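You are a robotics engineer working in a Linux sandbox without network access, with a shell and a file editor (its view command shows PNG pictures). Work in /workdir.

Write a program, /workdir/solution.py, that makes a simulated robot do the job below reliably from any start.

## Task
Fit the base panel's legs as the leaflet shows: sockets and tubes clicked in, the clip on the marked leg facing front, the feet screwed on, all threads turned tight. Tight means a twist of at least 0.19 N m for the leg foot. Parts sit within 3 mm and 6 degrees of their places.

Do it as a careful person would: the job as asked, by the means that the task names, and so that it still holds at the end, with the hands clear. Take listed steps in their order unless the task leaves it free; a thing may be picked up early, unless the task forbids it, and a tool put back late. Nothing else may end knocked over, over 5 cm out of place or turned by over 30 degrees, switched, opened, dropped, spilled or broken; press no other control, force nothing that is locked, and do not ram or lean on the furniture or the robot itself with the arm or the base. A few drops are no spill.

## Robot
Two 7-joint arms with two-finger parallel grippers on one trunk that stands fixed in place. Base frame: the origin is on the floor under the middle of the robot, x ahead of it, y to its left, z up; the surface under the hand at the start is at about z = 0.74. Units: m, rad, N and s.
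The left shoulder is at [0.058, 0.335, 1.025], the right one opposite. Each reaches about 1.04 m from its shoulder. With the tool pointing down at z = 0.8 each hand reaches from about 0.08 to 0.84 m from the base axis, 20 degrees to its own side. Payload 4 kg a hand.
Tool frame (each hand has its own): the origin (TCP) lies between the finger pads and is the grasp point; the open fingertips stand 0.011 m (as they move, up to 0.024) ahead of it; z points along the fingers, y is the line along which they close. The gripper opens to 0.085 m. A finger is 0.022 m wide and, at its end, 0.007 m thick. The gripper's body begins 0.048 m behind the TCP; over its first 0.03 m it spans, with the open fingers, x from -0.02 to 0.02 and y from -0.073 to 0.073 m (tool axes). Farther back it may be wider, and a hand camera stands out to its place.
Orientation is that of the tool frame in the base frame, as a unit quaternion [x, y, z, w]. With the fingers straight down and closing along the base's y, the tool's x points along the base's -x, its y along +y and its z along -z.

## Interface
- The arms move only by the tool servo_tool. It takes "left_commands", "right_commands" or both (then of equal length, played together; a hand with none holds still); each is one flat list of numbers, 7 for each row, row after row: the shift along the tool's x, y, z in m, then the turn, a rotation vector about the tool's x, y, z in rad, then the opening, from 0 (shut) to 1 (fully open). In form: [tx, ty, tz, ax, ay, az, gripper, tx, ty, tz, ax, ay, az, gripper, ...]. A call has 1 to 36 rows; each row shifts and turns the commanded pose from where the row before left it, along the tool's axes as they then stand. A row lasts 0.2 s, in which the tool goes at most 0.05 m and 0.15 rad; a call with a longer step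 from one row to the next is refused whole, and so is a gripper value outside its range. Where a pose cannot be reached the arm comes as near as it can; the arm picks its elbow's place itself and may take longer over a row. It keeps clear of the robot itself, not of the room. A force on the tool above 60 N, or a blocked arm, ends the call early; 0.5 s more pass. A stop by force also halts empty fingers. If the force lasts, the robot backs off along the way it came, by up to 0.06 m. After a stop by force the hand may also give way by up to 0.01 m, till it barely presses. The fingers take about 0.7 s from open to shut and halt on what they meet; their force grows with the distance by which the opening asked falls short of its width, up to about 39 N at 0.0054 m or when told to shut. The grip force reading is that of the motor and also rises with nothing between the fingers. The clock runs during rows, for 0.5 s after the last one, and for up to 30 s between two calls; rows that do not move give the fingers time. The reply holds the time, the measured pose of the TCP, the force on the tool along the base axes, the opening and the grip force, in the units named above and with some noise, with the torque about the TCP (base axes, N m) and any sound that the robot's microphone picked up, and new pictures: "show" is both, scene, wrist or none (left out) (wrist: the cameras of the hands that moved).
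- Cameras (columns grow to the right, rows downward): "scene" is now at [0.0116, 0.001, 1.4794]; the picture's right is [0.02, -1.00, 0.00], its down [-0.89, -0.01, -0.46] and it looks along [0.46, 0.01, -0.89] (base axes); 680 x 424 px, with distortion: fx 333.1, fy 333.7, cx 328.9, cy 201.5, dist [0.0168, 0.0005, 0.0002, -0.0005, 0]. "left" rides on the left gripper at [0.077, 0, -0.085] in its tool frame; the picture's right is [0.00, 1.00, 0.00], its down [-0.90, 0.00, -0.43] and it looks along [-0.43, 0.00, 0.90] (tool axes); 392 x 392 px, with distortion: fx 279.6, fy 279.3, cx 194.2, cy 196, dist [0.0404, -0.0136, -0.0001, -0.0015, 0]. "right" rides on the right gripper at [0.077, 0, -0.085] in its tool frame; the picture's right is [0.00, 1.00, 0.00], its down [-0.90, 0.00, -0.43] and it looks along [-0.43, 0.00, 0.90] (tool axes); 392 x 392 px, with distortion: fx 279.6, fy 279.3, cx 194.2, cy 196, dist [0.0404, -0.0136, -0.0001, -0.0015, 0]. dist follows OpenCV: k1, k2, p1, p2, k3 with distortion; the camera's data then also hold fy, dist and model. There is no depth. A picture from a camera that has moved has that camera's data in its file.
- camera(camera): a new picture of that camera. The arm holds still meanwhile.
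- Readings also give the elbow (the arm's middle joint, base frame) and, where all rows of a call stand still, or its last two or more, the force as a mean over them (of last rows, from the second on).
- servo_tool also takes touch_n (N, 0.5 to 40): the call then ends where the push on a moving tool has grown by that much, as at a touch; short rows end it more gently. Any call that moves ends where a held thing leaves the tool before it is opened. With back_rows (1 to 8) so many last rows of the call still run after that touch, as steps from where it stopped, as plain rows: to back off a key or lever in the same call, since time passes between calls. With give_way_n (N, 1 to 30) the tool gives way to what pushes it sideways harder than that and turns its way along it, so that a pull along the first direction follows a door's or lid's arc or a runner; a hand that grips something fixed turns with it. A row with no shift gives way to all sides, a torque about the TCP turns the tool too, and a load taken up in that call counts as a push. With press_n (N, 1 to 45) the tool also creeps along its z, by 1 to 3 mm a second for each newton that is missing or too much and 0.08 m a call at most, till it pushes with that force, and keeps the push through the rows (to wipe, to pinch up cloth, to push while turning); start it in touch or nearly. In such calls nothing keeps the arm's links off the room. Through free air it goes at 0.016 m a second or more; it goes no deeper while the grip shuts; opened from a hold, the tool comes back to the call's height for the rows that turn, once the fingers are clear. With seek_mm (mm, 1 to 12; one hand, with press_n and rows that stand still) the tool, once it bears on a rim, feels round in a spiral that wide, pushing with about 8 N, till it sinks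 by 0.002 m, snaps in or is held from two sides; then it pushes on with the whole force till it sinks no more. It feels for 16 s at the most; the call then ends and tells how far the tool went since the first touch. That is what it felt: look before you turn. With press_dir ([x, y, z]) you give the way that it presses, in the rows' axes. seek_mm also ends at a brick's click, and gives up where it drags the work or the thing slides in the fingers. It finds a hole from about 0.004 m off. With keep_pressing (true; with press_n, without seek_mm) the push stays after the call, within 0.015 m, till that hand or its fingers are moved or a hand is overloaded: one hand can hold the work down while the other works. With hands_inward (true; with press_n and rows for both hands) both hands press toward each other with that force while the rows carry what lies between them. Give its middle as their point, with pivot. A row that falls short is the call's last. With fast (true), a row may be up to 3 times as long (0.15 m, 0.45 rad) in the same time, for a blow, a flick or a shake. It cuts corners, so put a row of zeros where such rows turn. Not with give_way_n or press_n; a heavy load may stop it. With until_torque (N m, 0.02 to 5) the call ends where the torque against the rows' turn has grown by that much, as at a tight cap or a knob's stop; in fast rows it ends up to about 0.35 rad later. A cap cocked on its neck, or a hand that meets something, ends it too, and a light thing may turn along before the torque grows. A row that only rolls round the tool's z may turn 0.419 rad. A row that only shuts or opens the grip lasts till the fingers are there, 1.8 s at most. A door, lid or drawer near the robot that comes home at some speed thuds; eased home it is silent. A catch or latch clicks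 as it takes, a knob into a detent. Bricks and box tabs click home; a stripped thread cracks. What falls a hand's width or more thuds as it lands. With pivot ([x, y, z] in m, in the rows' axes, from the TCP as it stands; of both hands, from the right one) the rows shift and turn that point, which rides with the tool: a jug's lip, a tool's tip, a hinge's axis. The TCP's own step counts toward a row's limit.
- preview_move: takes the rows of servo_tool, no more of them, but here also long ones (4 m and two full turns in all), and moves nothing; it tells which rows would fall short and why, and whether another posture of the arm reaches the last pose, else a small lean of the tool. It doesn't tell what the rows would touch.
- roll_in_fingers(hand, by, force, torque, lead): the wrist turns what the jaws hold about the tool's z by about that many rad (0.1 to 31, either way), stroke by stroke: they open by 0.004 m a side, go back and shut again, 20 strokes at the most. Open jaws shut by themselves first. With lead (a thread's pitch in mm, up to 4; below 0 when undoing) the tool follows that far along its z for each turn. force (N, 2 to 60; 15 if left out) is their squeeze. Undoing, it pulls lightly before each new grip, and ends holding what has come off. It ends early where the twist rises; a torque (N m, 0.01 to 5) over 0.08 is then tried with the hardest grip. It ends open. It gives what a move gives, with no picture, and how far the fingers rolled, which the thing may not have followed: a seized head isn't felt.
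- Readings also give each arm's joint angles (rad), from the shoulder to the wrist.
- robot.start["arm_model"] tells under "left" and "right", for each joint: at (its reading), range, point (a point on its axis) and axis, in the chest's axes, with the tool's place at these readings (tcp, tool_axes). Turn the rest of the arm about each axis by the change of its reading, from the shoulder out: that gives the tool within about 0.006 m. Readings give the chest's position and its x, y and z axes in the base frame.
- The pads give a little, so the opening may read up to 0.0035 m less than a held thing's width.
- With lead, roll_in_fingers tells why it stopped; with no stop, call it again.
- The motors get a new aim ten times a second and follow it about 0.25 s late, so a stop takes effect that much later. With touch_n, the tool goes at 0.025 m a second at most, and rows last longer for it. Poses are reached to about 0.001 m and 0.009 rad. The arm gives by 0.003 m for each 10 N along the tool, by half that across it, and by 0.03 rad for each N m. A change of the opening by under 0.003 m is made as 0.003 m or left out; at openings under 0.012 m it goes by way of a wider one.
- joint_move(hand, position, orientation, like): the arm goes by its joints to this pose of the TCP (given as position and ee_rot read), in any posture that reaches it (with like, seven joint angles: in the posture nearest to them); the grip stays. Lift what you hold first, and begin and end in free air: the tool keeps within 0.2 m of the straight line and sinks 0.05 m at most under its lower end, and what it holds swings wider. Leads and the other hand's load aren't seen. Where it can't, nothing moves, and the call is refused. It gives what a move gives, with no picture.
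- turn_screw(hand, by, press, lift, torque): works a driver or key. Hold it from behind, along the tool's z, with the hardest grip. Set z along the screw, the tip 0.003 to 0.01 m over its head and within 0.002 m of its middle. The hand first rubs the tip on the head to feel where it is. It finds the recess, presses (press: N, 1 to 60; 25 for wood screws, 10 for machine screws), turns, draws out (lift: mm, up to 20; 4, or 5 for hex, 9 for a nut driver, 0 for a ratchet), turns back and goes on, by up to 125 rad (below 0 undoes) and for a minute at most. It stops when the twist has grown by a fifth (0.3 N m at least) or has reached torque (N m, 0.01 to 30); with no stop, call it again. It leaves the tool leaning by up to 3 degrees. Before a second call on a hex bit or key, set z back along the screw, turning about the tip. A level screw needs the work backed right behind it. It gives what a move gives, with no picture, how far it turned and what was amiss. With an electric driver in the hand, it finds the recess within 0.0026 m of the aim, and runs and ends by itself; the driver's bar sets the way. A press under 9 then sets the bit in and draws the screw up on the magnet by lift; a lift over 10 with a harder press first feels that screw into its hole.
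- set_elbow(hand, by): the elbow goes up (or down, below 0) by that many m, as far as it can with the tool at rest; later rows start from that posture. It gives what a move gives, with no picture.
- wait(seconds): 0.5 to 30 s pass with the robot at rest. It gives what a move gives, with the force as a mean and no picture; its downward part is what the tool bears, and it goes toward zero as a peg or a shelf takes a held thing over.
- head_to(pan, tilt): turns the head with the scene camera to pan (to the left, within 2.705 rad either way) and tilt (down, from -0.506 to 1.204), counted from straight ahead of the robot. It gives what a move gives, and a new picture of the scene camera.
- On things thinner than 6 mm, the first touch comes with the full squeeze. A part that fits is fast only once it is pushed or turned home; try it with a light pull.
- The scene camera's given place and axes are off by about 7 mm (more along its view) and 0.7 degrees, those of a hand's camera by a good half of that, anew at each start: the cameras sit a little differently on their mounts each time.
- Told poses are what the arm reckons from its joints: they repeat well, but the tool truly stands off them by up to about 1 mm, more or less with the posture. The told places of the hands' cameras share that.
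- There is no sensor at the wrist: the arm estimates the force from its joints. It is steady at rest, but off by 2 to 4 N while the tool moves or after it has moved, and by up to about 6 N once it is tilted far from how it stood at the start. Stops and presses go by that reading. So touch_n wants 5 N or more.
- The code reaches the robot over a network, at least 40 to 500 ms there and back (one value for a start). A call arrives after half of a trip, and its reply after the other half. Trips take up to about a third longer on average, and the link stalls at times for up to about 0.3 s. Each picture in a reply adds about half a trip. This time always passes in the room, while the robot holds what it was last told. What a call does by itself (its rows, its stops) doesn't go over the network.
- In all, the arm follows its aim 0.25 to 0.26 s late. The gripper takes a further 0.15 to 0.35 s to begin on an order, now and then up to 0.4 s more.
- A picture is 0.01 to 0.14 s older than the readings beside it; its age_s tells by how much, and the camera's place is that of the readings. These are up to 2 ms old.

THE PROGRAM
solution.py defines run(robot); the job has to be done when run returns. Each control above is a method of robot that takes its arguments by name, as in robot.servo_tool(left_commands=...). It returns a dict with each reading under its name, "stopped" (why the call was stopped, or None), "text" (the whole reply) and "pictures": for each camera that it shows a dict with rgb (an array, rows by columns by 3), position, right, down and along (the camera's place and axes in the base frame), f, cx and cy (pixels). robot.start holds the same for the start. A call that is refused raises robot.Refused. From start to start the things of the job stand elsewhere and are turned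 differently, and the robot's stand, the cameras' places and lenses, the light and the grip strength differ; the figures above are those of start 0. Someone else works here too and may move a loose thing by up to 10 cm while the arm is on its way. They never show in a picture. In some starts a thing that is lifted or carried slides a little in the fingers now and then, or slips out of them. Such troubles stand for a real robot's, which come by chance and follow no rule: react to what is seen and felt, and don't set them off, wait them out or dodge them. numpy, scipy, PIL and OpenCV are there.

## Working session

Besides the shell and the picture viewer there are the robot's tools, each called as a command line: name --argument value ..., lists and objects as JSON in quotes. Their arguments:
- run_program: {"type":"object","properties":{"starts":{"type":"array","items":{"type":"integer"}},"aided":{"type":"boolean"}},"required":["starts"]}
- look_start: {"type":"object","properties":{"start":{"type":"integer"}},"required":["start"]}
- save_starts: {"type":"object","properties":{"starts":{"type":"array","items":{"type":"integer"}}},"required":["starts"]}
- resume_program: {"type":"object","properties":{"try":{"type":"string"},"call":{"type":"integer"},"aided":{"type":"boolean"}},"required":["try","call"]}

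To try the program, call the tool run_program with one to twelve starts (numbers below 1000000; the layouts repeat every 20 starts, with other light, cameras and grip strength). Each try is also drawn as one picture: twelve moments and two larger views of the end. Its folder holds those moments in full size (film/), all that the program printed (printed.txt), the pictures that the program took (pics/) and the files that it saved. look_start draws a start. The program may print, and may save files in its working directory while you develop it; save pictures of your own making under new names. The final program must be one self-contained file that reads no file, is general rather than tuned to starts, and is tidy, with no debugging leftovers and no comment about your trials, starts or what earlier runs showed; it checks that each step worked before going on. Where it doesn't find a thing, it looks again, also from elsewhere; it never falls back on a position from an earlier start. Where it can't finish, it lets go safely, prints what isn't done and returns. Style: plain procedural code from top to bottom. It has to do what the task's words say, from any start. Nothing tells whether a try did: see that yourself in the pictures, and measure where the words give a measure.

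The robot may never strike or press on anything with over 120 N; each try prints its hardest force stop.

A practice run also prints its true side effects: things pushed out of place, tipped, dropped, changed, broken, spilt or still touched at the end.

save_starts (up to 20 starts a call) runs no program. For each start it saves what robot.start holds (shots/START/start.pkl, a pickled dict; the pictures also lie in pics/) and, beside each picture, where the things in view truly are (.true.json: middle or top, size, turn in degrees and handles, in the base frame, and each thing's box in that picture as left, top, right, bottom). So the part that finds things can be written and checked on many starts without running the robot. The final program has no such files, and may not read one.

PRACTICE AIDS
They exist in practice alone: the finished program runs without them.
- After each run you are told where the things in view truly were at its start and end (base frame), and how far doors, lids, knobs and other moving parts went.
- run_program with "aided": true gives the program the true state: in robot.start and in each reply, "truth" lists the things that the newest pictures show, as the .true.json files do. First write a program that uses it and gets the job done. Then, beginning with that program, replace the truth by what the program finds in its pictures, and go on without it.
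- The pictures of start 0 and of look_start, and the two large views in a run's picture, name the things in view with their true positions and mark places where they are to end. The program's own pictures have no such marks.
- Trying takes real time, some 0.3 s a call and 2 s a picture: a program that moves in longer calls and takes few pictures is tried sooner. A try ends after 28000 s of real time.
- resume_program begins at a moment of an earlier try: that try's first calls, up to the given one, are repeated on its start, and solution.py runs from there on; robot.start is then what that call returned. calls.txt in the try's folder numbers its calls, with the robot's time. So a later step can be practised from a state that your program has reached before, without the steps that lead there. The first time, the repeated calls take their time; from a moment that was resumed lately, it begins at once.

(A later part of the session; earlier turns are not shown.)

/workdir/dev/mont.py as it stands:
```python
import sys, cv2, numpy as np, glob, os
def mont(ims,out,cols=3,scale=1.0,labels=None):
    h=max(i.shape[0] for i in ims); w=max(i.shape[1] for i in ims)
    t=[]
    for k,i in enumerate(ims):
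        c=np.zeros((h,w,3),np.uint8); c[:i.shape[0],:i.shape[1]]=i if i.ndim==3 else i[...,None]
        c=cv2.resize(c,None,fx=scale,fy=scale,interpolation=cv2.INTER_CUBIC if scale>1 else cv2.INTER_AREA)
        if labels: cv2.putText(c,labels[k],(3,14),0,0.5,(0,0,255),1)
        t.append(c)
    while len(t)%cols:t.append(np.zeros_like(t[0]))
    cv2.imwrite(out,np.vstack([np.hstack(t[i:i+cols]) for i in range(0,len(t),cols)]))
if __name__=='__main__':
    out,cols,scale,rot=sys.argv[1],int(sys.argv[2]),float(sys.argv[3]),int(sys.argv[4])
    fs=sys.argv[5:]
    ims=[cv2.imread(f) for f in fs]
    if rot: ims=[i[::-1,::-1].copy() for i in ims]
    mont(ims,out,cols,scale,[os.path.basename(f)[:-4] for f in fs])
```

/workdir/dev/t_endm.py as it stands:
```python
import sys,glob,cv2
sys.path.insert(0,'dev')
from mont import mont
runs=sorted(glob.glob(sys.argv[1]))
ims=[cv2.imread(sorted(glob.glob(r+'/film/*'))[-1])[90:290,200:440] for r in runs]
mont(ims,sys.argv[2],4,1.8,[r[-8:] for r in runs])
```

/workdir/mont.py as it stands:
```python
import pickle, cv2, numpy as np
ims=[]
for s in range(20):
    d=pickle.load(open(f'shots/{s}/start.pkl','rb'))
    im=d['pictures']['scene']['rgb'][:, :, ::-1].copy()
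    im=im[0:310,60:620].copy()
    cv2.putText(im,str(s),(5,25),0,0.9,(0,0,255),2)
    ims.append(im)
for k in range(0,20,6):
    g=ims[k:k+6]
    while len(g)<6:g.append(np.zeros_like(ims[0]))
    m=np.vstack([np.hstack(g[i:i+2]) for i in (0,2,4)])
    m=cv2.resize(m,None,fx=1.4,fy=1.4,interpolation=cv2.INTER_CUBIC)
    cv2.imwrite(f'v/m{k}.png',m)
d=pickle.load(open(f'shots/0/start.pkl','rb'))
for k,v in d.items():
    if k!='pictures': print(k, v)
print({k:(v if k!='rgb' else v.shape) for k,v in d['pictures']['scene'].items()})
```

View /workdir/v/end073.png

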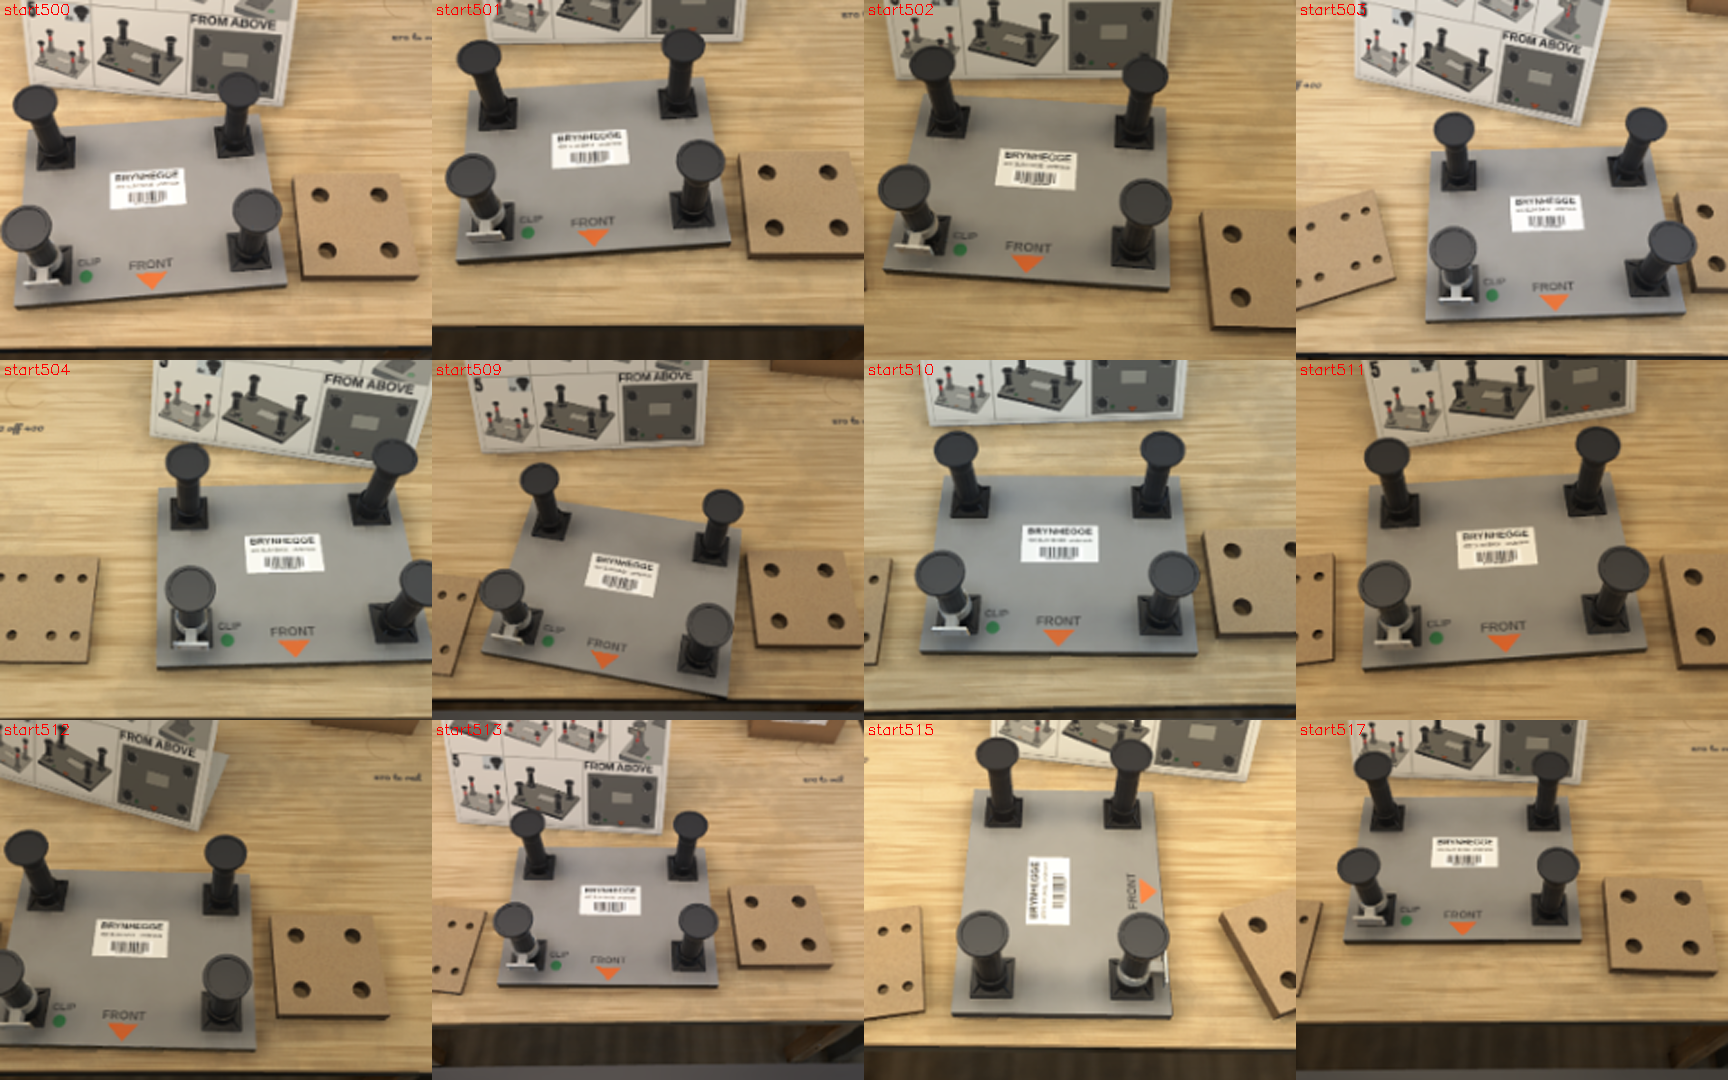

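run_program --starts '[505,506,507,508,514,516,518,519,538,539,524,529]'

```text
start 505: the program ran to its end; ended at 1373 s after 522 calls; force stops 0; side effects: none; picture: runs/074_start505/film.png
truly, at the start (base frame, m): unit base panel middle [0.447, 0.038, 0.749], turned -86.0 degrees; leg clip middle [0.552, 0.445, 0.751], turned -69.0 degrees; leg socket middle [0.35, 0.4, 0.761], turned -108.0 degrees; leg tube middle [0.604, 0.269, 0.79], turned -73.0 degrees; leg foot middle [0.428, -0.373, 0.764], turned 104.0 degrees; leg socket middle [0.325, 0.319, 0.761], turned -108.0 degrees; leg tube middle [0.599, -0.21, 0.756], turned -26.0 degrees; leg foot middle [0.298, -0.39, 0.764], turned 128.0 degrees; leg socket middle [0.431, 0.374, 0.761], turned -108.0 degrees; leg tube middle [0.579, 0.346, 0.79], turned -66.0 degrees; leg foot middle [0.4, -0.226, 0.767], turned -91.0 degrees; leg socket middle [0.406, 0.293, 0.761], turned -108.0 degrees; leg tube middle [0.542, -0.383, 0.756], turned 167.0 degrees; leg foot middle [0.606, -0.307, 0.764], turned -123.0 degrees; foot board middle [0.357, -0.267, 0.752], turned -91.0 degrees; socket board middle [0.378, 0.347, 0.746], turned -108.0 degrees
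truly, at the end (base frame, m): unit base panel middle [0.449, 0.037, 0.749], turned -86.0 degrees; leg clip middle [0.341, 0.166, 0.797], turned -87.0 degrees; leg socket middle [0.367, -0.104, 0.767], turned -87.0 degrees; leg tube middle [0.351, 0.166, 0.813], turned 78.0 degrees; leg foot middle [0.351, 0.166, 0.865], turned 49.0 degrees; leg socket middle [0.351, 0.166, 0.767], turned -87.0 degrees; leg tube middle [0.53, 0.177, 0.813], turned 79.0 degrees; leg foot middle [0.547, -0.093, 0.865], turned -109.0 degrees; leg socket middle [0.53, 0.177, 0.767], turned -86.0 degrees; leg tube middle [0.367, -0.104, 0.813], turned 62.0 degrees; leg foot middle [0.53, 0.177, 0.865], turned 26.0 degrees; leg socket middle [0.547, -0.093, 0.767], turned 94.0 degrees; leg tube middle [0.547, -0.093, 0.813], turned -141.0 degrees; leg foot middle [0.367, -0.104, 0.865], turned 178.0 degrees; socket board middle [0.378, 0.347, 0.746], turned -108.0 degrees
Setback: the clip is not home.
All sockets, tubes, the clip and the feet are fitted.

start 506: the program ran to its end; ended at 1527 s after 553 calls; force stops 0; side effects: none; picture: runs/074_start506/film.png
truly, at the start (base frame, m): unit base panel middle [0.47, 0.045, 0.749], turned -86.0 degrees; leg clip middle [0.569, 0.464, 0.751], turned -65.0 degrees; leg socket middle [0.299, 0.379, 0.761], turned -92.0 degrees; leg tube middle [0.55, 0.296, 0.79], turned -105.0 degrees; leg foot middle [0.292, -0.297, 0.764], turned -95.0 degrees; leg socket middle [0.296, 0.294, 0.761], turned -92.0 degrees; leg tube middle [0.517, -0.181, 0.79], turned -78.0 degrees; leg foot middle [0.372, -0.412, 0.764], turned 50.0 degrees; leg socket middle [0.384, 0.376, 0.761], turned -92.0 degrees; leg tube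 middle [0.465, 0.271, 0.79], turned -98.0 degrees; leg foot middle [0.659, -0.229, 0.764], turned -39.0 degrees; leg socket middle [0.381, 0.292, 0.761], turned -92.0 degrees; leg tube middle [0.534, -0.306, 0.756], turned 173.0 degrees; leg foot middle [0.473, -0.382, 0.764], turned -175.0 degrees; foot board middle [0.385, -0.25, 0.752], turned -86.0 degrees; socket board middle [0.34, 0.335, 0.746], turned -92.0 degrees
truly, at the end (base frame, m): unit base panel middle [0.471, 0.046, 0.749], turned -87.0 degrees; leg clip middle [0.363, 0.175, 0.797], turned -87.0 degrees; leg socket middle [0.389, -0.094, 0.767], turned 93.0 degrees; leg tube middle [0.568, -0.084, 0.813], turned 24.0 degrees; leg foot middle [0.553, 0.186, 0.865], turned 154.0 degrees; leg socket middle [0.373, 0.175, 0.767], turned 93.0 degrees; leg tube middle [0.389, -0.094, 0.813], turned 118.0 degrees; leg foot middle [0.373, 0.175, 0.865], turned 134.0 degrees; leg socket middle [0.553, 0.186, 0.767], turned 93.0 degrees; leg tube middle [0.373, 0.175, 0.813], turned 97.0 degrees; leg foot middle [0.568, -0.084, 0.865], turned -108.0 degrees; leg socket middle [0.568, -0.084, 0.767], turned -87.0 degrees; leg tube middle [0.553, 0.186, 0.813], turned 84.0 degrees; leg foot middle [0.389, -0.094, 0.865], turned 5.0 degrees; socket board middle [0.34, 0.335, 0.746], turned -92.0 degrees
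Setback: the foot has slipped out of the fingers.
All sockets, tubes, the clip and the feet are fitted.

start 507: the program ran to its end; ended at 1613 s after 617 calls; force stops 0; side effects: none; picture: runs/074_start507/film.png
truly, at the start (base frame, m): unit base panel middle [0.486, 0.04, 0.749], turned -88.0 degrees; leg clip middle [0.571, 0.458, 0.751], turned -48.0 degrees; leg socket middle [0.317, 0.39, 0.761], turned -76.0 degrees; leg tube middle [0.613, 0.304, 0.79], turned -59.0 degrees; leg foot middle [0.454, -0.426, 0.764], turned 57.0 degrees; leg socket middle [0.337, 0.308, 0.761], turned -76.0 degrees; leg tube middle [0.605, -0.198, 0.79], turned -73.0 degrees; leg foot middle [0.318, -0.364, 0.759], turned -11.0 degrees; leg socket middle [0.4, 0.41, 0.761], turned -76.0 degrees; leg tube middle [0.622, 0.37, 0.79], turned -100.0 degrees; leg foot middle [0.494, -0.206, 0.759], turned -95.0 degrees; leg socket middle [0.42, 0.328, 0.761], turned -76.0 degrees; leg tube middle [0.691, -0.346, 0.756], turned -12.0 degrees; leg foot middle [0.545, -0.306, 0.764], turned -44.0 degrees; foot board middle [0.376, -0.253, 0.752], turned -90.0 degrees; socket board middle [0.368, 0.359, 0.746], turned -76.0 degrees
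truly, at the end (base frame, m): unit base panel middle [0.487, 0.041, 0.749], turned -88.0 degrees; leg clip middle [0.382, 0.173, 0.797], turned -88.0 degrees; leg socket middle [0.572, 0.18, 0.767], turned 92.0 degrees; leg tube middle [0.572, 0.18, 0.813], turned -132.0 degrees; leg foot middle [0.581, -0.09, 0.865], turned -28.0 degrees; leg socket middle [0.392, 0.173, 0.767], turned -88.0 degrees; leg tube middle [0.581, -0.09, 0.813], turned -116.0 degrees; leg foot middle [0.392, 0.173, 0.865], turned 39.0 degrees; leg socket middle [0.402, -0.097, 0.767], turned -88.0 degrees; leg tube middle [0.392, 0.173, 0.813], turned -28.0 degrees; leg foot middle [0.402, -0.097, 0.865], turned -64.0 degrees; leg socket middle [0.581, -0.09, 0.767], turned -88.0 degrees; leg tube middle [0.402, -0.097, 0.813], turned -60.0 degrees; leg foot middle [0.572, 0.18, 0.865], turned -88.0 degrees; socket board middle [0.368, 0.359, 0.746], turned -76.0 degrees
Setback: the fingers have missed the tube.
Setback: the tube has slipped out of the fingers.
Setback: the clip has slipped out of the fingers.
All sockets, tubes, the clip and the feet are fitted.

start 508: the program ran to its end; ended at 1561 s after 587 calls; force stops 0; side effects: none; picture: runs/074_start508/film.png
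truly, at the start (base frame, m): unit base panel middle [0.499, 0.06, 0.749], turned 177.0 degrees; leg clip middle [0.7, 0.392, 0.751], turned -73.0 degrees; leg socket middle [0.334, 0.396, 0.761], turned -87.0 degrees; leg tube middle [0.672, 0.277, 0.79], turned -74.0 degrees; leg foot middle [0.455, -0.156, 0.764], turned 93.0 degrees; leg socket middle [0.338, 0.311, 0.761], turned -87.0 degrees; leg tube middle [0.633, -0.215, 0.756], turned -157.0 degrees; leg foot middle [0.402, -0.313, 0.767], turned -90.0 degrees; leg socket middle [0.419, 0.399, 0.761], turned -87.0 degrees; leg tube middle [0.609, 0.305, 0.756], turned 78.0 degrees; leg foot middle [0.611, -0.382, 0.764], turned -6.0 degrees; leg socket middle [0.422, 0.315, 0.761], turned -87.0 degrees; leg tube middle [0.6, -0.289, 0.79], turned -101.0 degrees; leg foot middle [0.51, -0.444, 0.764], turned 144.0 degrees; foot board middle [0.445, -0.27, 0.752], turned -90.0 degrees; socket board middle [0.378, 0.355, 0.746], turned -87.0 degrees
truly, at the end (base frame, m): unit base panel middle [0.499, 0.06, 0.749], turned 177.0 degrees; leg clip middle [0.638, 0.154, 0.797], turned 178.0 degrees; leg socket middle [0.368, 0.156, 0.767], turned -2.0 degrees; leg tube middle [0.63, -0.036, 0.813], turned -55.0 degrees; leg foot middle [0.368, 0.156, 0.865], turned 109.0 degrees; leg socket middle [0.36, -0.024, 0.767], turned 177.0 degrees; leg tube middle [0.368, 0.156, 0.813], turned -114.0 degrees; leg foot middle [0.638, 0.144, 0.865], turned -164.0 degrees; leg socket middle [0.638, 0.144, 0.767], turned -2.0 degrees; leg tube middle [0.638, 0.144, 0.813], turned 99.0 degrees; leg foot middle [0.36, -0.024, 0.865], turned 95.0 degrees; leg socket middle [0.63, -0.036, 0.767], turned 177.0 degrees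; leg tube middle [0.36, -0.024, 0.813], turned 5.0 degrees; leg foot middle [0.63, -0.036, 0.865], turned 48.0 degrees; socket board middle [0.378, 0.355, 0.746], turned -87.0 degrees
Setback: the fingers have missed the tube.
Setback: the clip is not home.
All sockets, tubes, the clip and the feet are fitted.

start 514: the program ran to its end; ended at 1749 s after 662 calls; force stops 0; side effects: none; picture: runs/074_start514/film.png
truly, at the start (base frame, m): unit base panel middle [0.406, -0.08, 0.749], turned -93.0 degrees; leg clip middle [0.606, 0.335, 0.751], turned 42.0 degrees; leg socket middle [0.337, 0.32, 0.761], turned -103.0 degrees; leg tube middle [0.642, 0.163, 0.756], turned -95.0 degrees; leg foot middle [0.305, -0.361, 0.767], turned -82.0 degrees; leg socket middle [0.317, 0.238, 0.761], turned -103.0 degrees; leg tube middle [0.566, -0.308, 0.79], turned -99.0 degrees; leg foot middle [0.297, -0.519, 0.759], turned -144.0 degrees; leg socket middle [0.419, 0.301, 0.761], turned -103.0 degrees; leg tube middle [0.585, 0.202, 0.79], turned -80.0 degrees; leg foot middle [0.513, -0.386, 0.764], turned -111.0 degrees; leg socket middle [0.4, 0.218, 0.761], turned -103.0 degrees; leg tube middle [0.499, -0.308, 0.79], turned -104.0 degrees; leg foot middle [0.52, -0.529, 0.764], turned 158.0 degrees; leaflet middle [0.726, -0.194, 0.873], turned -93.0 degrees; foot board middle [0.353, -0.397, 0.752], turned -82.0 degrees
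truly, at the end (base frame, m): unit base panel middle [0.407, -0.085, 0.749], turned -92.0 degrees; leg clip middle [0.313, 0.054, 0.797], turned -91.0 degrees; leg socket middle [0.492, -0.224, 0.767], turned 88.0 degrees; leg tube middle [0.503, 0.046, 0.813], turned 28.0 degrees; leg foot middle [0.312, -0.216, 0.865], turned -143.0 degrees; leg socket middle [0.323, 0.053, 0.767], turned 87.0 degrees; leg tube middle [0.492, -0.224, 0.813], turned -168.0 degrees; leg foot middle [0.503, 0.046, 0.865], turned -89.0 degrees; leg socket middle [0.312, -0.216, 0.767], turned -93.0 degrees; leg tube middle [0.323, 0.053, 0.813], turned -16.0 degrees; leg foot middle [0.323, 0.053, 0.865], turned 20.0 degrees; leg socket middle [0.503, 0.046, 0.767], turned -92.0 degrees; leg tube middle [0.312, -0.216, 0.813], turned -37.0 degrees; leg foot middle [0.492, -0.224, 0.865], turned -92.0 degrees; foot board middle [0.353, -0.397, 0.752], turned -82.0 degrees
Setback: the socket has slipped out of the fingers.
Setback: the socket has slipped out of the fingers.
All sockets, tubes, the clip and the feet are fitted.

start 516: the program ran to its end; ended at 1469 s after 532 calls; force stops 0; side effects: none; picture: runs/074_start516/film.png
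truly, at the start (base frame, m): unit base panel middle [0.422, -0.012, 0.749], turned -95.0 degrees; leg clip middle [0.575, 0.39, 0.751], turned 66.0 degrees; leg socket middle [0.335, 0.353, 0.761], turned -108.0 degrees; leg tube middle [0.525, 0.24, 0.79], turned -72.0 degrees; leg foot middle [0.281, -0.306, 0.767], turned -90.0 degrees; leg socket middle [0.309, 0.272, 0.761], turned -108.0 degrees; leg tube middle [0.612, -0.26, 0.79], turned -98.0 degrees; leg foot middle [0.282, -0.391, 0.767], turned -90.0 degrees; leg socket middle [0.416, 0.327, 0.761], turned -108.0 degrees; leg tube middle [0.563, 0.296, 0.79], turned -95.0 degrees; leg foot middle [0.633, -0.332, 0.764], turned 17.0 degrees; leg socket middle [0.39, 0.246, 0.761], turned -108.0 degrees; leg tube middle [0.522, -0.337, 0.756], turned -157.0 degrees; leg foot middle [0.532, -0.446, 0.764], turned 170.0 degrees; leaflet middle [0.773, 0.03, 0.873], turned -107.0 degrees; socket board middle [0.363, 0.3, 0.746], turned -108.0 degrees
truly, at the end (base frame, m): unit base panel middle [0.424, -0.01, 0.749], turned -95.0 degrees; leg clip middle [0.336, 0.132, 0.797], turned -94.0 degrees; leg socket middle [0.345, 0.131, 0.767], turned -95.0 degrees; leg tube middle [0.503, -0.152, 0.813], turned 139.0 degrees; leg foot middle [0.323, -0.138, 0.865], turned 152.0 degrees; leg socket middle [0.323, -0.138, 0.767], turned -95.0 degrees; leg tube middle [0.345, 0.131, 0.813], turned 20.0 degrees; leg foot middle [0.503, -0.152, 0.865], turned -91.0 degrees; leg socket middle [0.503, -0.152, 0.767], turned -95.0 degrees; leg tube middle [0.525, 0.117, 0.813], turned 13.0 degrees; leg foot middle [0.345, 0.131, 0.865], turned 160.0 degrees; leg socket middle [0.525, 0.117, 0.767], turned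 -95.0 degrees; leg tube middle [0.323, -0.138, 0.813], turned 56.0 degrees; leg foot middle [0.525, 0.117, 0.865], turned -65.0 degrees; foot board middle [0.324, -0.348, 0.752], turned -90.0 degrees
Setback: the foot has slipped out of the fingers.
All sockets, tubes, the clip and the feet are fitted.

start 518: the program ran to its end; ended at 2197 s after 812 calls; force stops 0; side effects: none; picture: runs/074_start518/film.png
truly, at the start (base frame, m): unit base panel middle [0.458, -0.004, 0.749], turned -92.0 degrees; leg clip middle [0.567, 0.396, 0.751], turned -98.0 degrees; leg socket middle [0.359, 0.333, 0.761], turned -94.0 degrees; leg tube middle [0.539, 0.228, 0.79], turned -103.0 degrees; leg foot middle [0.324, -0.271, 0.767], turned -88.0 degrees; leg socket middle [0.353, 0.249, 0.761], turned -94.0 degrees; leg tube middle [0.572, -0.244, 0.756], turned 168.0 degrees; leg foot middle [0.348, -0.476, 0.764], turned 22.0 degrees; leg socket middle [0.444, 0.327, 0.761], turned -94.0 degrees; leg tube middle [0.562, 0.288, 0.79], turned -81.0 degrees; leg foot middle [0.731, -0.302, 0.764], turned -80.0 degrees; leg socket middle [0.438, 0.243, 0.761], turned -94.0 degrees; leg tube middle [0.566, -0.317, 0.756], turned 0.0 degrees; leg foot middle [0.572, -0.444, 0.764], turned -41.0 degrees; socket board middle [0.399, 0.288, 0.746], turned -94.0 degrees; leaflet middle [0.736, 0.035, 0.873], turned -91.0 degrees
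truly, at the end (base frame, m): unit base panel middle [0.459, -0.005, 0.749], turned -92.0 degrees; leg clip middle [0.365, 0.134, 0.797], turned -92.0 degrees; leg socket middle [0.364, -0.136, 0.767], turned 88.0 degrees; leg tube middle [0.364, -0.136, 0.813], turned -148.0 degrees; leg foot middle [0.554, 0.127, 0.865], turned 173.0 degrees; leg socket middle [0.554, 0.127, 0.767], turned 88.0 degrees; leg tube middle [0.554, 0.127, 0.813], turned 82.0 degrees; leg foot middle [0.364, -0.136, 0.865], turned 73.0 degrees; leg socket middle [0.374, 0.134, 0.767], turned -92.0 degrees; leg tube middle [0.374, 0.134, 0.813], turned 67.0 degrees; leg foot middle [0.374, 0.134, 0.865], turned 117.0 degrees; leg socket middle [0.544, -0.143, 0.767], turned 88.0 degrees; leg tube middle [0.544, -0.143, 0.813], turned -53.0 degrees; leg foot middle [0.544, -0.143, 0.865], turned 83.0 degrees
Setback: the socket has slipped out of the fingers.
Setback: the socket has slipped out of the fingers.
Setback: the socket has slipped out of the fingers.
Setback: the tube has slipped out of the fingers.
Setback: no foot is in sight and in reach.
All sockets, tubes, the clip and the feet are fitted.

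start 519: the program ran to its end; ended at 1435 s after 521 calls; force stops 0; side effects: none; picture: runs/074_start519/film.png
truly, at the start (base frame, m): unit base panel middle [0.402, 0.084, 0.749], turned -80.0 degrees; leg clip middle [0.576, 0.481, 0.751], turned -119.0 degrees; leg socket middle [0.294, 0.451, 0.761], turned -88.0 degrees; leg tube middle [0.551, 0.326, 0.79], turned -78.0 degrees; leg foot middle [0.302, -0.177, 0.767], turned -90.0 degrees; leg socket middle [0.297, 0.366, 0.761], turned -88.0 degrees; leg tube middle [0.482, -0.164, 0.79], turned -81.0 degrees; leg foot middle [0.424, -0.364, 0.764], turned -35.0 degrees; leg socket middle [0.379, 0.454, 0.761], turned -88.0 degrees; leg tube middle [0.459, 0.395, 0.79], turned -125.0 degrees; leg foot middle [0.292, -0.398, 0.764], turned 155.0 degrees; leg socket middle [0.382, 0.369, 0.761], turned -88.0 degrees; leg tube middle [0.479, -0.254, 0.756], turned 130.0 degrees; leg foot middle [0.579, -0.281, 0.764], turned -118.0 degrees; foot board middle [0.345, -0.22, 0.752], turned -90.0 degrees; leaflet middle [0.712, 0.015, 0.873], turned -94.0 degrees
truly, at the end (base frame, m): unit base panel middle [0.403, 0.084, 0.749], turned -80.0 degrees; leg clip middle [0.282, 0.2, 0.797], turned -81.0 degrees; leg socket middle [0.337, -0.064, 0.767], turned -80.0 degrees; leg tube middle [0.514, -0.034, 0.813], turned -158.0 degrees; leg foot middle [0.469, 0.232, 0.865], turned -12.0 degrees; leg socket middle [0.292, 0.202, 0.767], turned 100.0 degrees; leg tube middle [0.292, 0.202, 0.813], turned -148.0 degrees; leg foot middle [0.514, -0.034, 0.865], turned -73.0 degrees; leg socket middle [0.514, -0.034, 0.767], turned 100.0 degrees; leg tube middle [0.469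, 0.232, 0.813], turned -120.0 degrees; leg foot middle [0.337, -0.064, 0.865], turned 2.0 degrees; leg socket middle [0.469, 0.232, 0.767], turned 99.0 degrees; leg tube middle [0.337, -0.064, 0.813], turned -133.0 degrees; leg foot middle [0.292, 0.202, 0.865], turned -167.0 degrees; socket board middle [0.338, 0.41, 0.746], turned -88.0 degrees
Setback: the clip is not home.
All sockets, tubes, the clip and the feet are fitted.

start 538: the program ran to its end; ended at 1509 s after 591 calls; force stops 0; side effects: none; picture: runs/074_start538/film.png
truly, at the start (base frame, m): unit base panel middle [0.458, -0.004, 0.749], turned -92.0 degrees; leg clip middle [0.567, 0.396, 0.751], turned -98.0 degrees; leg socket middle [0.359, 0.333, 0.761], turned -94.0 degrees; leg tube middle [0.539, 0.228, 0.79], turned -103.0 degrees; leg foot middle [0.324, -0.271, 0.767], turned -88.0 degrees; leg socket middle [0.353, 0.249, 0.761], turned -94.0 degrees; leg tube middle [0.572, -0.244, 0.756], turned 168.0 degrees; leg foot middle [0.348, -0.476, 0.764], turned 22.0 degrees; leg socket middle [0.444, 0.327, 0.761], turned -94.0 degrees; leg tube middle [0.562, 0.288, 0.79], turned -81.0 degrees; leg foot middle [0.731, -0.302, 0.764], turned -80.0 degrees; leg socket middle [0.438, 0.243, 0.761], turned -94.0 degrees; leg tube middle [0.566, -0.317, 0.756], turned 0.0 degrees; leg foot middle [0.572, -0.444, 0.764], turned -41.0 degrees; socket board middle [0.399, 0.288, 0.746], turned -94.0 degrees; leaflet middle [0.736, 0.035, 0.873], turned -91.0 degrees
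truly, at the end (base frame, m): unit base panel middle [0.45, -0.01, 0.749], turned -96.0 degrees; leg clip middle [0.367, 0.135, 0.797], turned -96.0 degrees; leg socket middle [0.345, -0.134, 0.767], turned -97.0 degrees; leg tube middle [0.376, 0.134, 0.813], turned -89.0 degrees; leg foot middle [0.555, 0.114, 0.865], turned -97.0 degrees; leg socket middle [0.555, 0.114, 0.767], turned 84.0 degrees; leg tube middle [0.555, 0.114, 0.813], turned 46.0 degrees; leg foot middle [0.345, -0.134, 0.865], turned 113.0 degrees; leg socket middle [0.376, 0.134, 0.767], turned -96.0 degrees; leg tube middle [0.345, -0.134, 0.813], turned 162.0 degrees; leg foot middle [0.376, 0.134, 0.865], turned 39.0 degrees; leg socket middle [0.524, -0.155, 0.767], turned -96.0 degrees; leg tube middle [0.524, -0.155, 0.813], turned -94.0 degrees; leg foot middle [0.524, -0.155, 0.865], turned -37.0 degrees
Setback: no tube is in sight and in reach.
Setback: the clip is not home.
Setback: no foot is in sight and in reach.
Setback: the clip is not home.
All sockets, tubes, the clip and the feet are fitted.

start 539: the program ran to its end; ended at 1438 s after 512 calls; force stops 0; side effects: none; picture: runs/074_start539/film.png
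truly, at the start (base frame, m): unit base panel middle [0.402, 0.084, 0.749], turned -80.0 degrees; leg clip middle [0.576, 0.481, 0.751], turned -119.0 degrees; leg socket middle [0.294, 0.451, 0.761], turned -88.0 degrees; leg tube middle [0.551, 0.326, 0.79], turned -78.0 degrees; leg foot middle [0.302, -0.177, 0.767], turned -90.0 degrees; leg socket middle [0.297, 0.366, 0.761], turned -88.0 degrees; leg tube middle [0.482, -0.164, 0.79], turned -81.0 degrees; leg foot middle [0.424, -0.364, 0.764], turned -35.0 degrees; leg socket middle [0.379, 0.454, 0.761], turned -88.0 degrees; leg tube middle [0.459, 0.395, 0.79], turned -125.0 degrees; leg foot middle [0.292, -0.398, 0.764], turned 155.0 degrees; leg socket middle [0.382, 0.369, 0.761], turned -88.0 degrees; leg tube middle [0.479, -0.254, 0.756], turned 130.0 degrees; leg foot middle [0.579, -0.281, 0.764], turned -118.0 degrees; leaflet middle [0.712, 0.015, 0.873], turned -94.0 degrees; foot board middle [0.345, -0.22, 0.752], turned -90.0 degrees
truly, at the end (base frame, m): unit base panel middle [0.403, 0.084, 0.749], turned -80.0 degrees; leg clip middle [0.282, 0.2, 0.797], turned -77.0 degrees; leg socket middle [0.337, -0.064, 0.767], turned -80.0 degrees; leg tube middle [0.337, -0.064, 0.813], turned 133.0 degrees; leg foot middle [0.469, 0.232, 0.865], turned -134.0 degrees; leg socket middle [0.292, 0.202, 0.767], turned 100.0 degrees; leg tube middle [0.469, 0.232, 0.813], turned 59.0 degrees; leg foot middle [0.337, -0.064, 0.865], turned 93.0 degrees; leg socket middle [0.514, -0.034, 0.767], turned -80.0 degrees; leg tube middle [0.292, 0.202, 0.813], turned 65.0 degrees; leg foot middle [0.514, -0.034, 0.865], turned 70.0 degrees; leg socket middle [0.469, 0.232, 0.767], turned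 100.0 degrees; leg tube middle [0.514, -0.034, 0.813], turned 47.0 degrees; leg foot middle [0.292, 0.202, 0.865], turned 10.0 degrees; socket board middle [0.338, 0.41, 0.746], turned -88.0 degrees
All sockets, tubes, the clip and the feet are fitted.

start 524: the program ran to its end; ended at 1630 s after 624 calls; force stops 0; side effects: none; picture: runs/074_start524/film.png
truly, at the start (base frame, m): unit base panel middle [0.388, -0.119, 0.749], turned -88.0 degrees; leg clip middle [0.512, 0.237, 0.751], turned -113.0 degrees; leg socket middle [0.288, 0.271, 0.761], turned -91.0 degrees; leg tube middle [0.491, 0.133, 0.756], turned -137.0 degrees; leg foot middle [0.241, -0.381, 0.764], turned 8.0 degrees; leg socket middle [0.286, 0.186, 0.761], turned -91.0 degrees; leg tube middle [0.483, -0.356, 0.756], turned -23.0 degrees; leg foot middle [0.267, -0.564, 0.759], turned 87.0 degrees; leg socket middle [0.373, 0.27, 0.761], turned -91.0 degrees; leg tube middle [0.57, 0.161, 0.79], turned -98.0 degrees; leg foot middle [0.652, -0.447, 0.764], turned -128.0 degrees; leg socket middle [0.371, 0.185, 0.761], turned -91.0 degrees; leg tube middle [0.535, -0.547, 0.756], turned -155.0 degrees; leg foot middle [0.37, -0.499, 0.767], turned -95.0 degrees; socket board middle [0.33, 0.228, 0.746], turned -91.0 degrees; leaflet middle [0.691, -0.14, 0.873], turned -101.0 degrees
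truly, at the end (base frame, m): unit base panel middle [0.389, -0.119, 0.749], turned -88.0 degrees; leg clip middle [0.286, 0.013, 0.797], turned -90.0 degrees; leg socket middle [0.483, -0.251, 0.767], turned 92.0 degrees; leg tube middle [0.483, -0.251, 0.813], turned -163.0 degrees; leg foot middle [0.296, 0.013, 0.865], turned 99.0 degrees; leg socket middle [0.303, -0.257, 0.767], turned -89.0 degrees; leg tube middle [0.475, 0.018, 0.813], turned 48.0 degrees; leg foot middle [0.475, 0.018, 0.865], turned 122.0 degrees; leg socket middle [0.296, 0.013, 0.767], turned 92.0 degrees; leg tube middle [0.296, 0.013, 0.813], turned -168.0 degrees; leg foot middle [0.483, -0.251, 0.865], turned 174.0 degrees; leg socket middle [0.475, 0.018, 0.767], turned 92.0 degrees; leg tube middle [0.303, -0.257, 0.813], turned -88.0 degrees; leg foot middle [0.303, -0.257, 0.865], turned -101.0 degrees; foot board middle [0.331, -0.453, 0.752], turned -95.0 degrees
Setback: the socket has slipped out of the fingers.
Setback: the foot has slipped out of the fingers.
All sockets, tubes, the clip and the feet are fitted.

start 529: the program ran to its end; ended at 1504 s after 572 calls; force stops 0; side effects: none; picture: runs/074_start529/film.png
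truly, at the start (base frame, m): unit base panel middle [0.365, 0.027, 0.749], turned -95.0 degrees; leg clip middle [0.361, 0.462, 0.751], turned -117.0 degrees; leg socket middle [0.261, 0.374, 0.761], turned -97.0 degrees; leg tube middle [0.51, 0.282, 0.756], turned -161.0 degrees; leg foot middle [0.498, -0.399, 0.764], turned 116.0 degrees; leg socket middle [0.25, 0.29, 0.761], turned -97.0 degrees; leg tube middle [0.485, -0.224, 0.79], turned -124.0 degrees; leg foot middle [0.377, -0.426, 0.764], turned 110.0 degrees; leg socket middle [0.345, 0.364, 0.761], turned -97.0 degrees; leg tube middle [0.467, 0.359, 0.756], turned -10.0 degrees; leg foot middle [0.374, -0.226, 0.767], turned -90.0 degrees; leg socket middle [0.334, 0.279, 0.761], turned -97.0 degrees; leg tube middle [0.52, -0.285, 0.79], turned -105.0 degrees; leg foot middle [0.656, -0.255, 0.764], turned -29.0 degrees; foot board middle [0.332, -0.268, 0.752], turned -90.0 degrees; socket board middle [0.298, 0.327, 0.746], turned -97.0 degrees
truly, at the end (base frame, m): unit base panel middle [0.35, 0.02, 0.749], turned -101.0 degrees; leg clip middle [0.277, 0.171, 0.797], turned -100.0 degrees; leg socket middle [0.463, 0.136, 0.767], turned -100.0 degrees; leg tube middle [0.463, 0.136, 0.813], turned 35.0 degrees; leg foot middle [0.463, 0.136, 0.865], turned 42.0 degrees; leg socket middle [0.286, 0.169, 0.767], turned -101.0 degrees; leg tube middle [0.414, -0.13, 0.813], turned 160.0 degrees; leg foot middle [0.286, 0.169, 0.865], turned 154.0 degrees; leg socket middle [0.414, -0.13, 0.767], turned -101.0 degrees; leg tube middle [0.286, 0.169, 0.813], turned 59.0 degrees; leg foot middle [0.237, -0.097, 0.865], turned -49.0 degrees; leg socket middle [0.237, -0.097, 0.767], turned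 -101.0 degrees; leg tube middle [0.237, -0.097, 0.813], turned 0.0 degrees; leg foot middle [0.414, -0.13, 0.865], turned -117.0 degrees; socket board middle [0.298, 0.327, 0.746], turned -97.0 degrees
Setback: the clip is not home.
Setback: the clip is not home.
All sockets, tubes, the clip and the feet are fitted.
```

```bash
cd /workdir && python dev/t_endm.py 'runs/074_*' v/end074.png; cat dev/t_torque.py; head -c 600 runs/074_start505/calls.txt; echo; cat dev/env.py | head -40
```

```text
import sys,re,glob
for f in sorted(glob.glob(f'/workdir/runs/{sys.argv[1]}*/trace.txt')):
    cur=[]
    for l in open(f):
        m=re.search(r"screw_home/(\w+) (\{.*?\}).* M \[([^\]]*)\].*j7 (\S+)",l)
        if m:
            mz=float(m.group(3).split()[2]); t=m.group(1)
            if t=='roll_tool' and '0.45' in m.group(2): cur.append(f"{mz:.2f}"+('S' if 'stopped' in l else ''))
            if t=='roll_tool' and '0.9' in m.group(2) and 'stopped' in l: cur.append('FASTSTOP')
            if t=='feels_tight': cur.append(f"({mz:.2f})")
        if ' feels_tight ' in l and 'idle' in l:
            cur.append(' '.join(l.split()[3:6]))
            if 'True' in l: print(f.split('/')[-2][4:], ' '.join(cur).replace('0.','.')); cur=[]
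1 1.6 s servo_tool
2 4.9 s joint_move
3 7.0 s servo_tool
4 11.0 s joint_move
5 12.1 s head_to
6 12.3 s camera
7 17.5 s joint_move
8 20.0 s servo_tool
9 20.1 s camera
10 23.3 s servo_tool
11 23.4 s camera
12 27.2 s servo_tool
13 27.4 s camera
14 32.1 s servo_tool
15 32.2 s camera
16 36.6 s servo_tool
17 36.8 s camera
18 41.2 s servo_tool
19 41.3 s camera
20 44.9 s servo_tool
21 47.5 s joint_move
22 49.9 s joint_move
23 52.4 s servo_tool
24 52.5 s camera
25 55.7 s servo_tool
26 55.9 s camera
27 59.9 s servo_tool
28 60.0 s camera
29 64.8 s servo_tool
30 65.0 s camera
31 69.4 s servo_tool
32 69.5 
import sys,glob,pickle,time,os
sys.path.insert(0,'/workdir/dev')
from mont import mont
exec(''.join(open(f).read() for f in sorted(glob.glob('/workdir/src/[a-y]_*.py'))),globals())
np.set_printoptions(precision=4, suppress=True, linewidth=170)
def tool_of(r,h): return frame(Rotation.from_quat(r[h+'_ee_rot']).as_matrix(), r[h+'_position'])
def reset(): state.clear(); state.update(mounts={},casts={},table=0.74,fitted={},held=None,marked=None,failed=[],hand=None,pending=None)
def load010(s):
    L=pickle.load(open(f'/workdir/runs/010_start{s}/log.pkl','rb')); reset(); V=[]
    for e in L:
        c=e['cam']; v=make_view(c,e['pic'],*(() if c=='scene' else (tool_of(e['reading'],c),e['reading'][c+'_grip_width'])))
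        v['tag']=e['tag']; v['truth']=e['truth']; V.append(v)
    return V
def show(view,items=(),scale=2,crop=None,hidden=True):
    im=np.clip(np.dstack([view['blue'],view['green'],view['red']])*190,0,255).astype(np.uint8)
    if hidden: im[view['hidden']&~(cv2.erode(view['hidden'].astype(np.uint8),np.ones((3,3)))>0)]=(255,0,0)
    im=cv2.resize(im,None,fx=scale,fy=scale,interpolation=cv2.INTER_CUBIC)
    for faces,pose in items:
        rel=inv(camera_pose(view))@pose
        for layer,solids in faces:
            p,n=outline(view,solids,rel)
            if not len(p): continue
            uv=pinhole(view,apply(rel,p)); g,c=find_edges(view,layer,uv,n,2)
            for q,gg,cc in zip(uv,g,c): cv2.circle(im,tuple(int(k) for k in np.round(((q+.5)*scale-.5)*8)),6,(0,255,0) if cc>.3 and abs(gg)<0.6 else (0,0,255),-1,cv2.LINE_AA,3)
    if crop is not None:
        c,h=crop; im=cv2.getRectSubPix(im,(int(2*h*scale),)*2,tuple(float(k) for k in np.clip(c,0,np.array(view['size'][::-1])-1)*scale))
    return im
def calib(V):
    g=guess_panel(V[0]); state['panel']=fit_pose(V[:1],panel_faces(),g,[.02,.02,0,0,0,.1])[0]
    return calibrate([v for v in V if v['tag'] in('scene','cal')])
def true_parts(T):
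    out=[]
    for t in T:
        k=t['name'].split()[-1]; c=np.array(t['centre']); y=np.radians(t['yaw']); ti=np.radians(t['tilt'])
        if k not in SOLIDS: continue
        if k=='tube': p=shift(*c)@spin(y)@pitch(-ti)@shift(z=-0.05)
        elif k=='foot': p=shift(*c)@spin(y)@pitch(-ti)@shift(z=-0.024)
        elif k=='socket': p=shift(*c)@spin(y)@shift(z=-0.009)
        else: p=shift(*c)@spin(y)@shift(0,0.0102,-0.011)
        out.append(dict(kind=k,pose=p,tilt=t['tilt']))
```

View /workdir/v/end074.png

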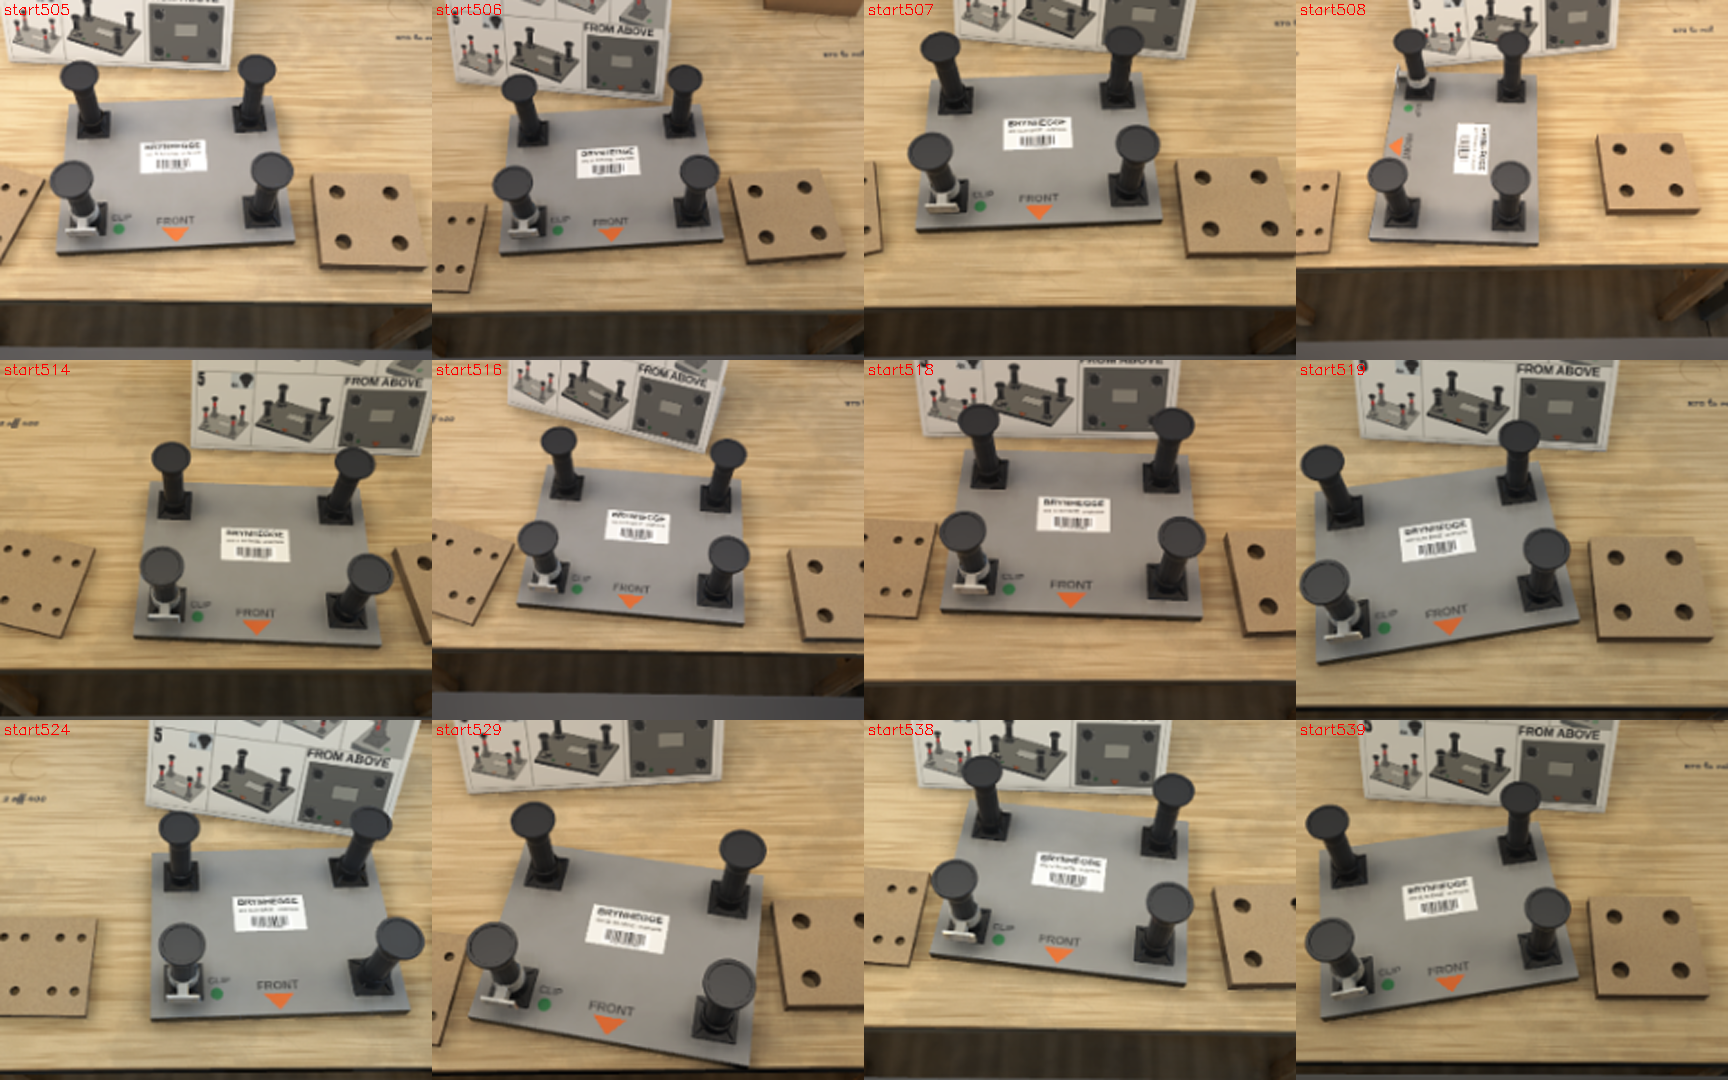

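```bash
cd /workdir && grep -n "#" solution.py | grep -v "# -----" | cut -c1-170; grep -n "print(" solution.py; grep -niE "start [0-9]|trial|earlier run|debug|seed [0-9]" solution.py
```

```text
21:# All that the program knows of the robot and the table; run() fills it.
122:# Each part as convex solids.
133:TINT = {"socket": "dark", "tube": "dark", "clip": "pale", "foot": "dark"}  # the picture layer that each part fills
136:ENTRY_HEIGHT = {"socket": 0.002, "tube": 0.002, "clip": 0.0, "foot": 0.016}  # over the seat, till it is made fast
140:# The ways a part comes to rest: its roll and pitch, the headings that look different (degrees), and
141:# how readily that way is believed.
409:    for middle, area in blobs(orange > 1.55) + blobs(orange > 1.25):  # a very bright picture washes the arrow out
555:# How far a part may shift and turn in a fit, if it rests on a level top and if it may lean on something.
732:        glare = 0.8 if kind == "foot" else 0.5  # flat black faces shine grey against the light
799:# Balls (x, y, z, radius) that wrap a carried part.
978:# Where the pads take a part: the point between them in the part's frame, how far behind the fingertips
979:# it lies, the part's width there, the turns of the grasp round its axis in degrees, and a cost.
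980:# A makeshift hold serves to move the part, but not to fit it.
1004:TIPS_UPRIGHT = 1.12  # the tilt up to which a flat part that is set on its edge falls back on its base
1161:# Stations high over the table for the left hand: x, y, the twist in degrees, and the arm's posture there.
1579:        least = 0.35 if part["kind"] == "clip" else 0.5  # the clip's shaded side takes on the table's colour
1696:# Between which heights over its seat a part seems to stand when it has found its way in.
1776:            held["grip"] = held["grip"] @ spin(np.pi / 2)  # its hidden pegs may stand the other way
1795:    for x, y, _ in LEGS[leg] * [(-1, 0, 0), (0, -1, 0), (1, 0, 0)]:  # the first two have the panel behind the part
1838:TIGHT = 0.5  # N m; 0.19 are asked for, and the reading may be off by 0.3
1839:SLOW_TURN = 2.6  # the last part of the thread, in rad, is turned slowly
2046:            print(f"Setback: {setback}.")
2069:    print(f"Not fitted: {missing}." if missing else "All sockets, tubes, the clip and the feet are fitted.")
```

```bash
cd /workdir && python dev/t_torque.py 072 > /tmp/tq.txt; wc -l /tmp/tq.txt; awk '{print $1, $(NF-5), $(NF-4), $(NF-3), $(NF-2), $(NF-1), $NF}' /tmp/tq.txt | head -50; grep -il "crack" runs/072_*/trace.txt; echo; for p in "slipped out" "have missed" "met something" "not home" "not where it was"; do echo "$p: $(cat runs/07[34]_*/printed.txt | grep -c "$p") times in $(grep -l "$p" runs/07[34]_*/printed.txt | wc -l) tries"; done; for r in runs/07[34]_*; do cmp -s $r/solution.py solution.py || echo differs $r; done
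```

```text
48 /tmp/tq.txt
start207 (.21) (.75) (1.07) True idle .13
start207 .27S (.66) (.95) True idle .12
start207 (.30) (.63) (1.16) True idle .08
start207 .24S (.61) (.94) True idle .14
start208 (.24) (.50) (1.07) True idle -.04
start208 (.13) (.45) (.75) True idle -.03
start208 (.19) (.51) (1.09) True idle -.01
start208 .11S (.50) (.84) True idle .06
start216 (.41) (.71) (.93) True idle .05
start216 .15S (.30) (.82) True idle .09
start216 (.26) (.57) (1.12) True idle .04
start216 .23S (.36) (.98) True idle .08
start305 .29S (.43) (.99) True idle .13
start305 (.18) (.55) (.84) True idle .12
start305 .07S (.17) (.77) True idle -.02
start305 .03S (.15) (.76) True idle -.04
start306 .14S (.26) (.81) True idle .02
start306 .19S (.52) (.90) True idle -.01
start306 (.50) (.74) (1.03) True idle .05
start306 .16S (.27) (.88) True idle .09
start316 (.05) (.36) (.72) True idle -.01
start316 .05S (.21) (.74) True idle -.03
start316 (.16) (.47) (1.03) True idle .10
start316 .28S (.39) (.93) True idle .06
start374 .19S (.71) (.89) True idle .04
start374 .30S (.44) (1.03) True idle .09
start374 (.20) (.75) (1.08) True idle .12
start374 (.40) (.66) (1.19) True idle .08
start402 .12S (.28) (.84) True idle .02
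start402 -.01S (.33) (.68) True idle -.06
start402 .03S (.13) (.75) True idle -.04
start402 (.15) (.56) (.90) True idle .06
start450 .16S (.30) (.84) True idle .13
start450 (.28) (.65) (.94) True idle .16
start450 .27S (.67) (.99) True idle .11
start450 (.40) (.75) (.98) True idle .08
start465 (.56) (.87) (1.32) True idle .17
start465 .20S (.31) (.96) True idle .10
start465 (.36) (.68) (1.02) True idle .11
start465 .31S (.41) (1.03) True idle .10
start466 (.48) (.76) (1.10) True idle .07
start466 .05S (.20) (.83) True idle .03
start466 .26S (.37) (.96) True idle .07
start466 .14S (.28) (.80) True idle -.06
start485 .19S (.56) (.91) True idle .07
start485 .29S (.43) (.94) True idle .13
start485 .09S (.22) (.77) True idle .00
start485 (.25) (.54) (1.11) True idle .06

slipped out: 21 times in 10 tries
have missed: 2 times in 2 tries
met something: 1 times in 1 tries
not home: 11 times in 9 tries
not where it was: 1 times in 1 tries
```

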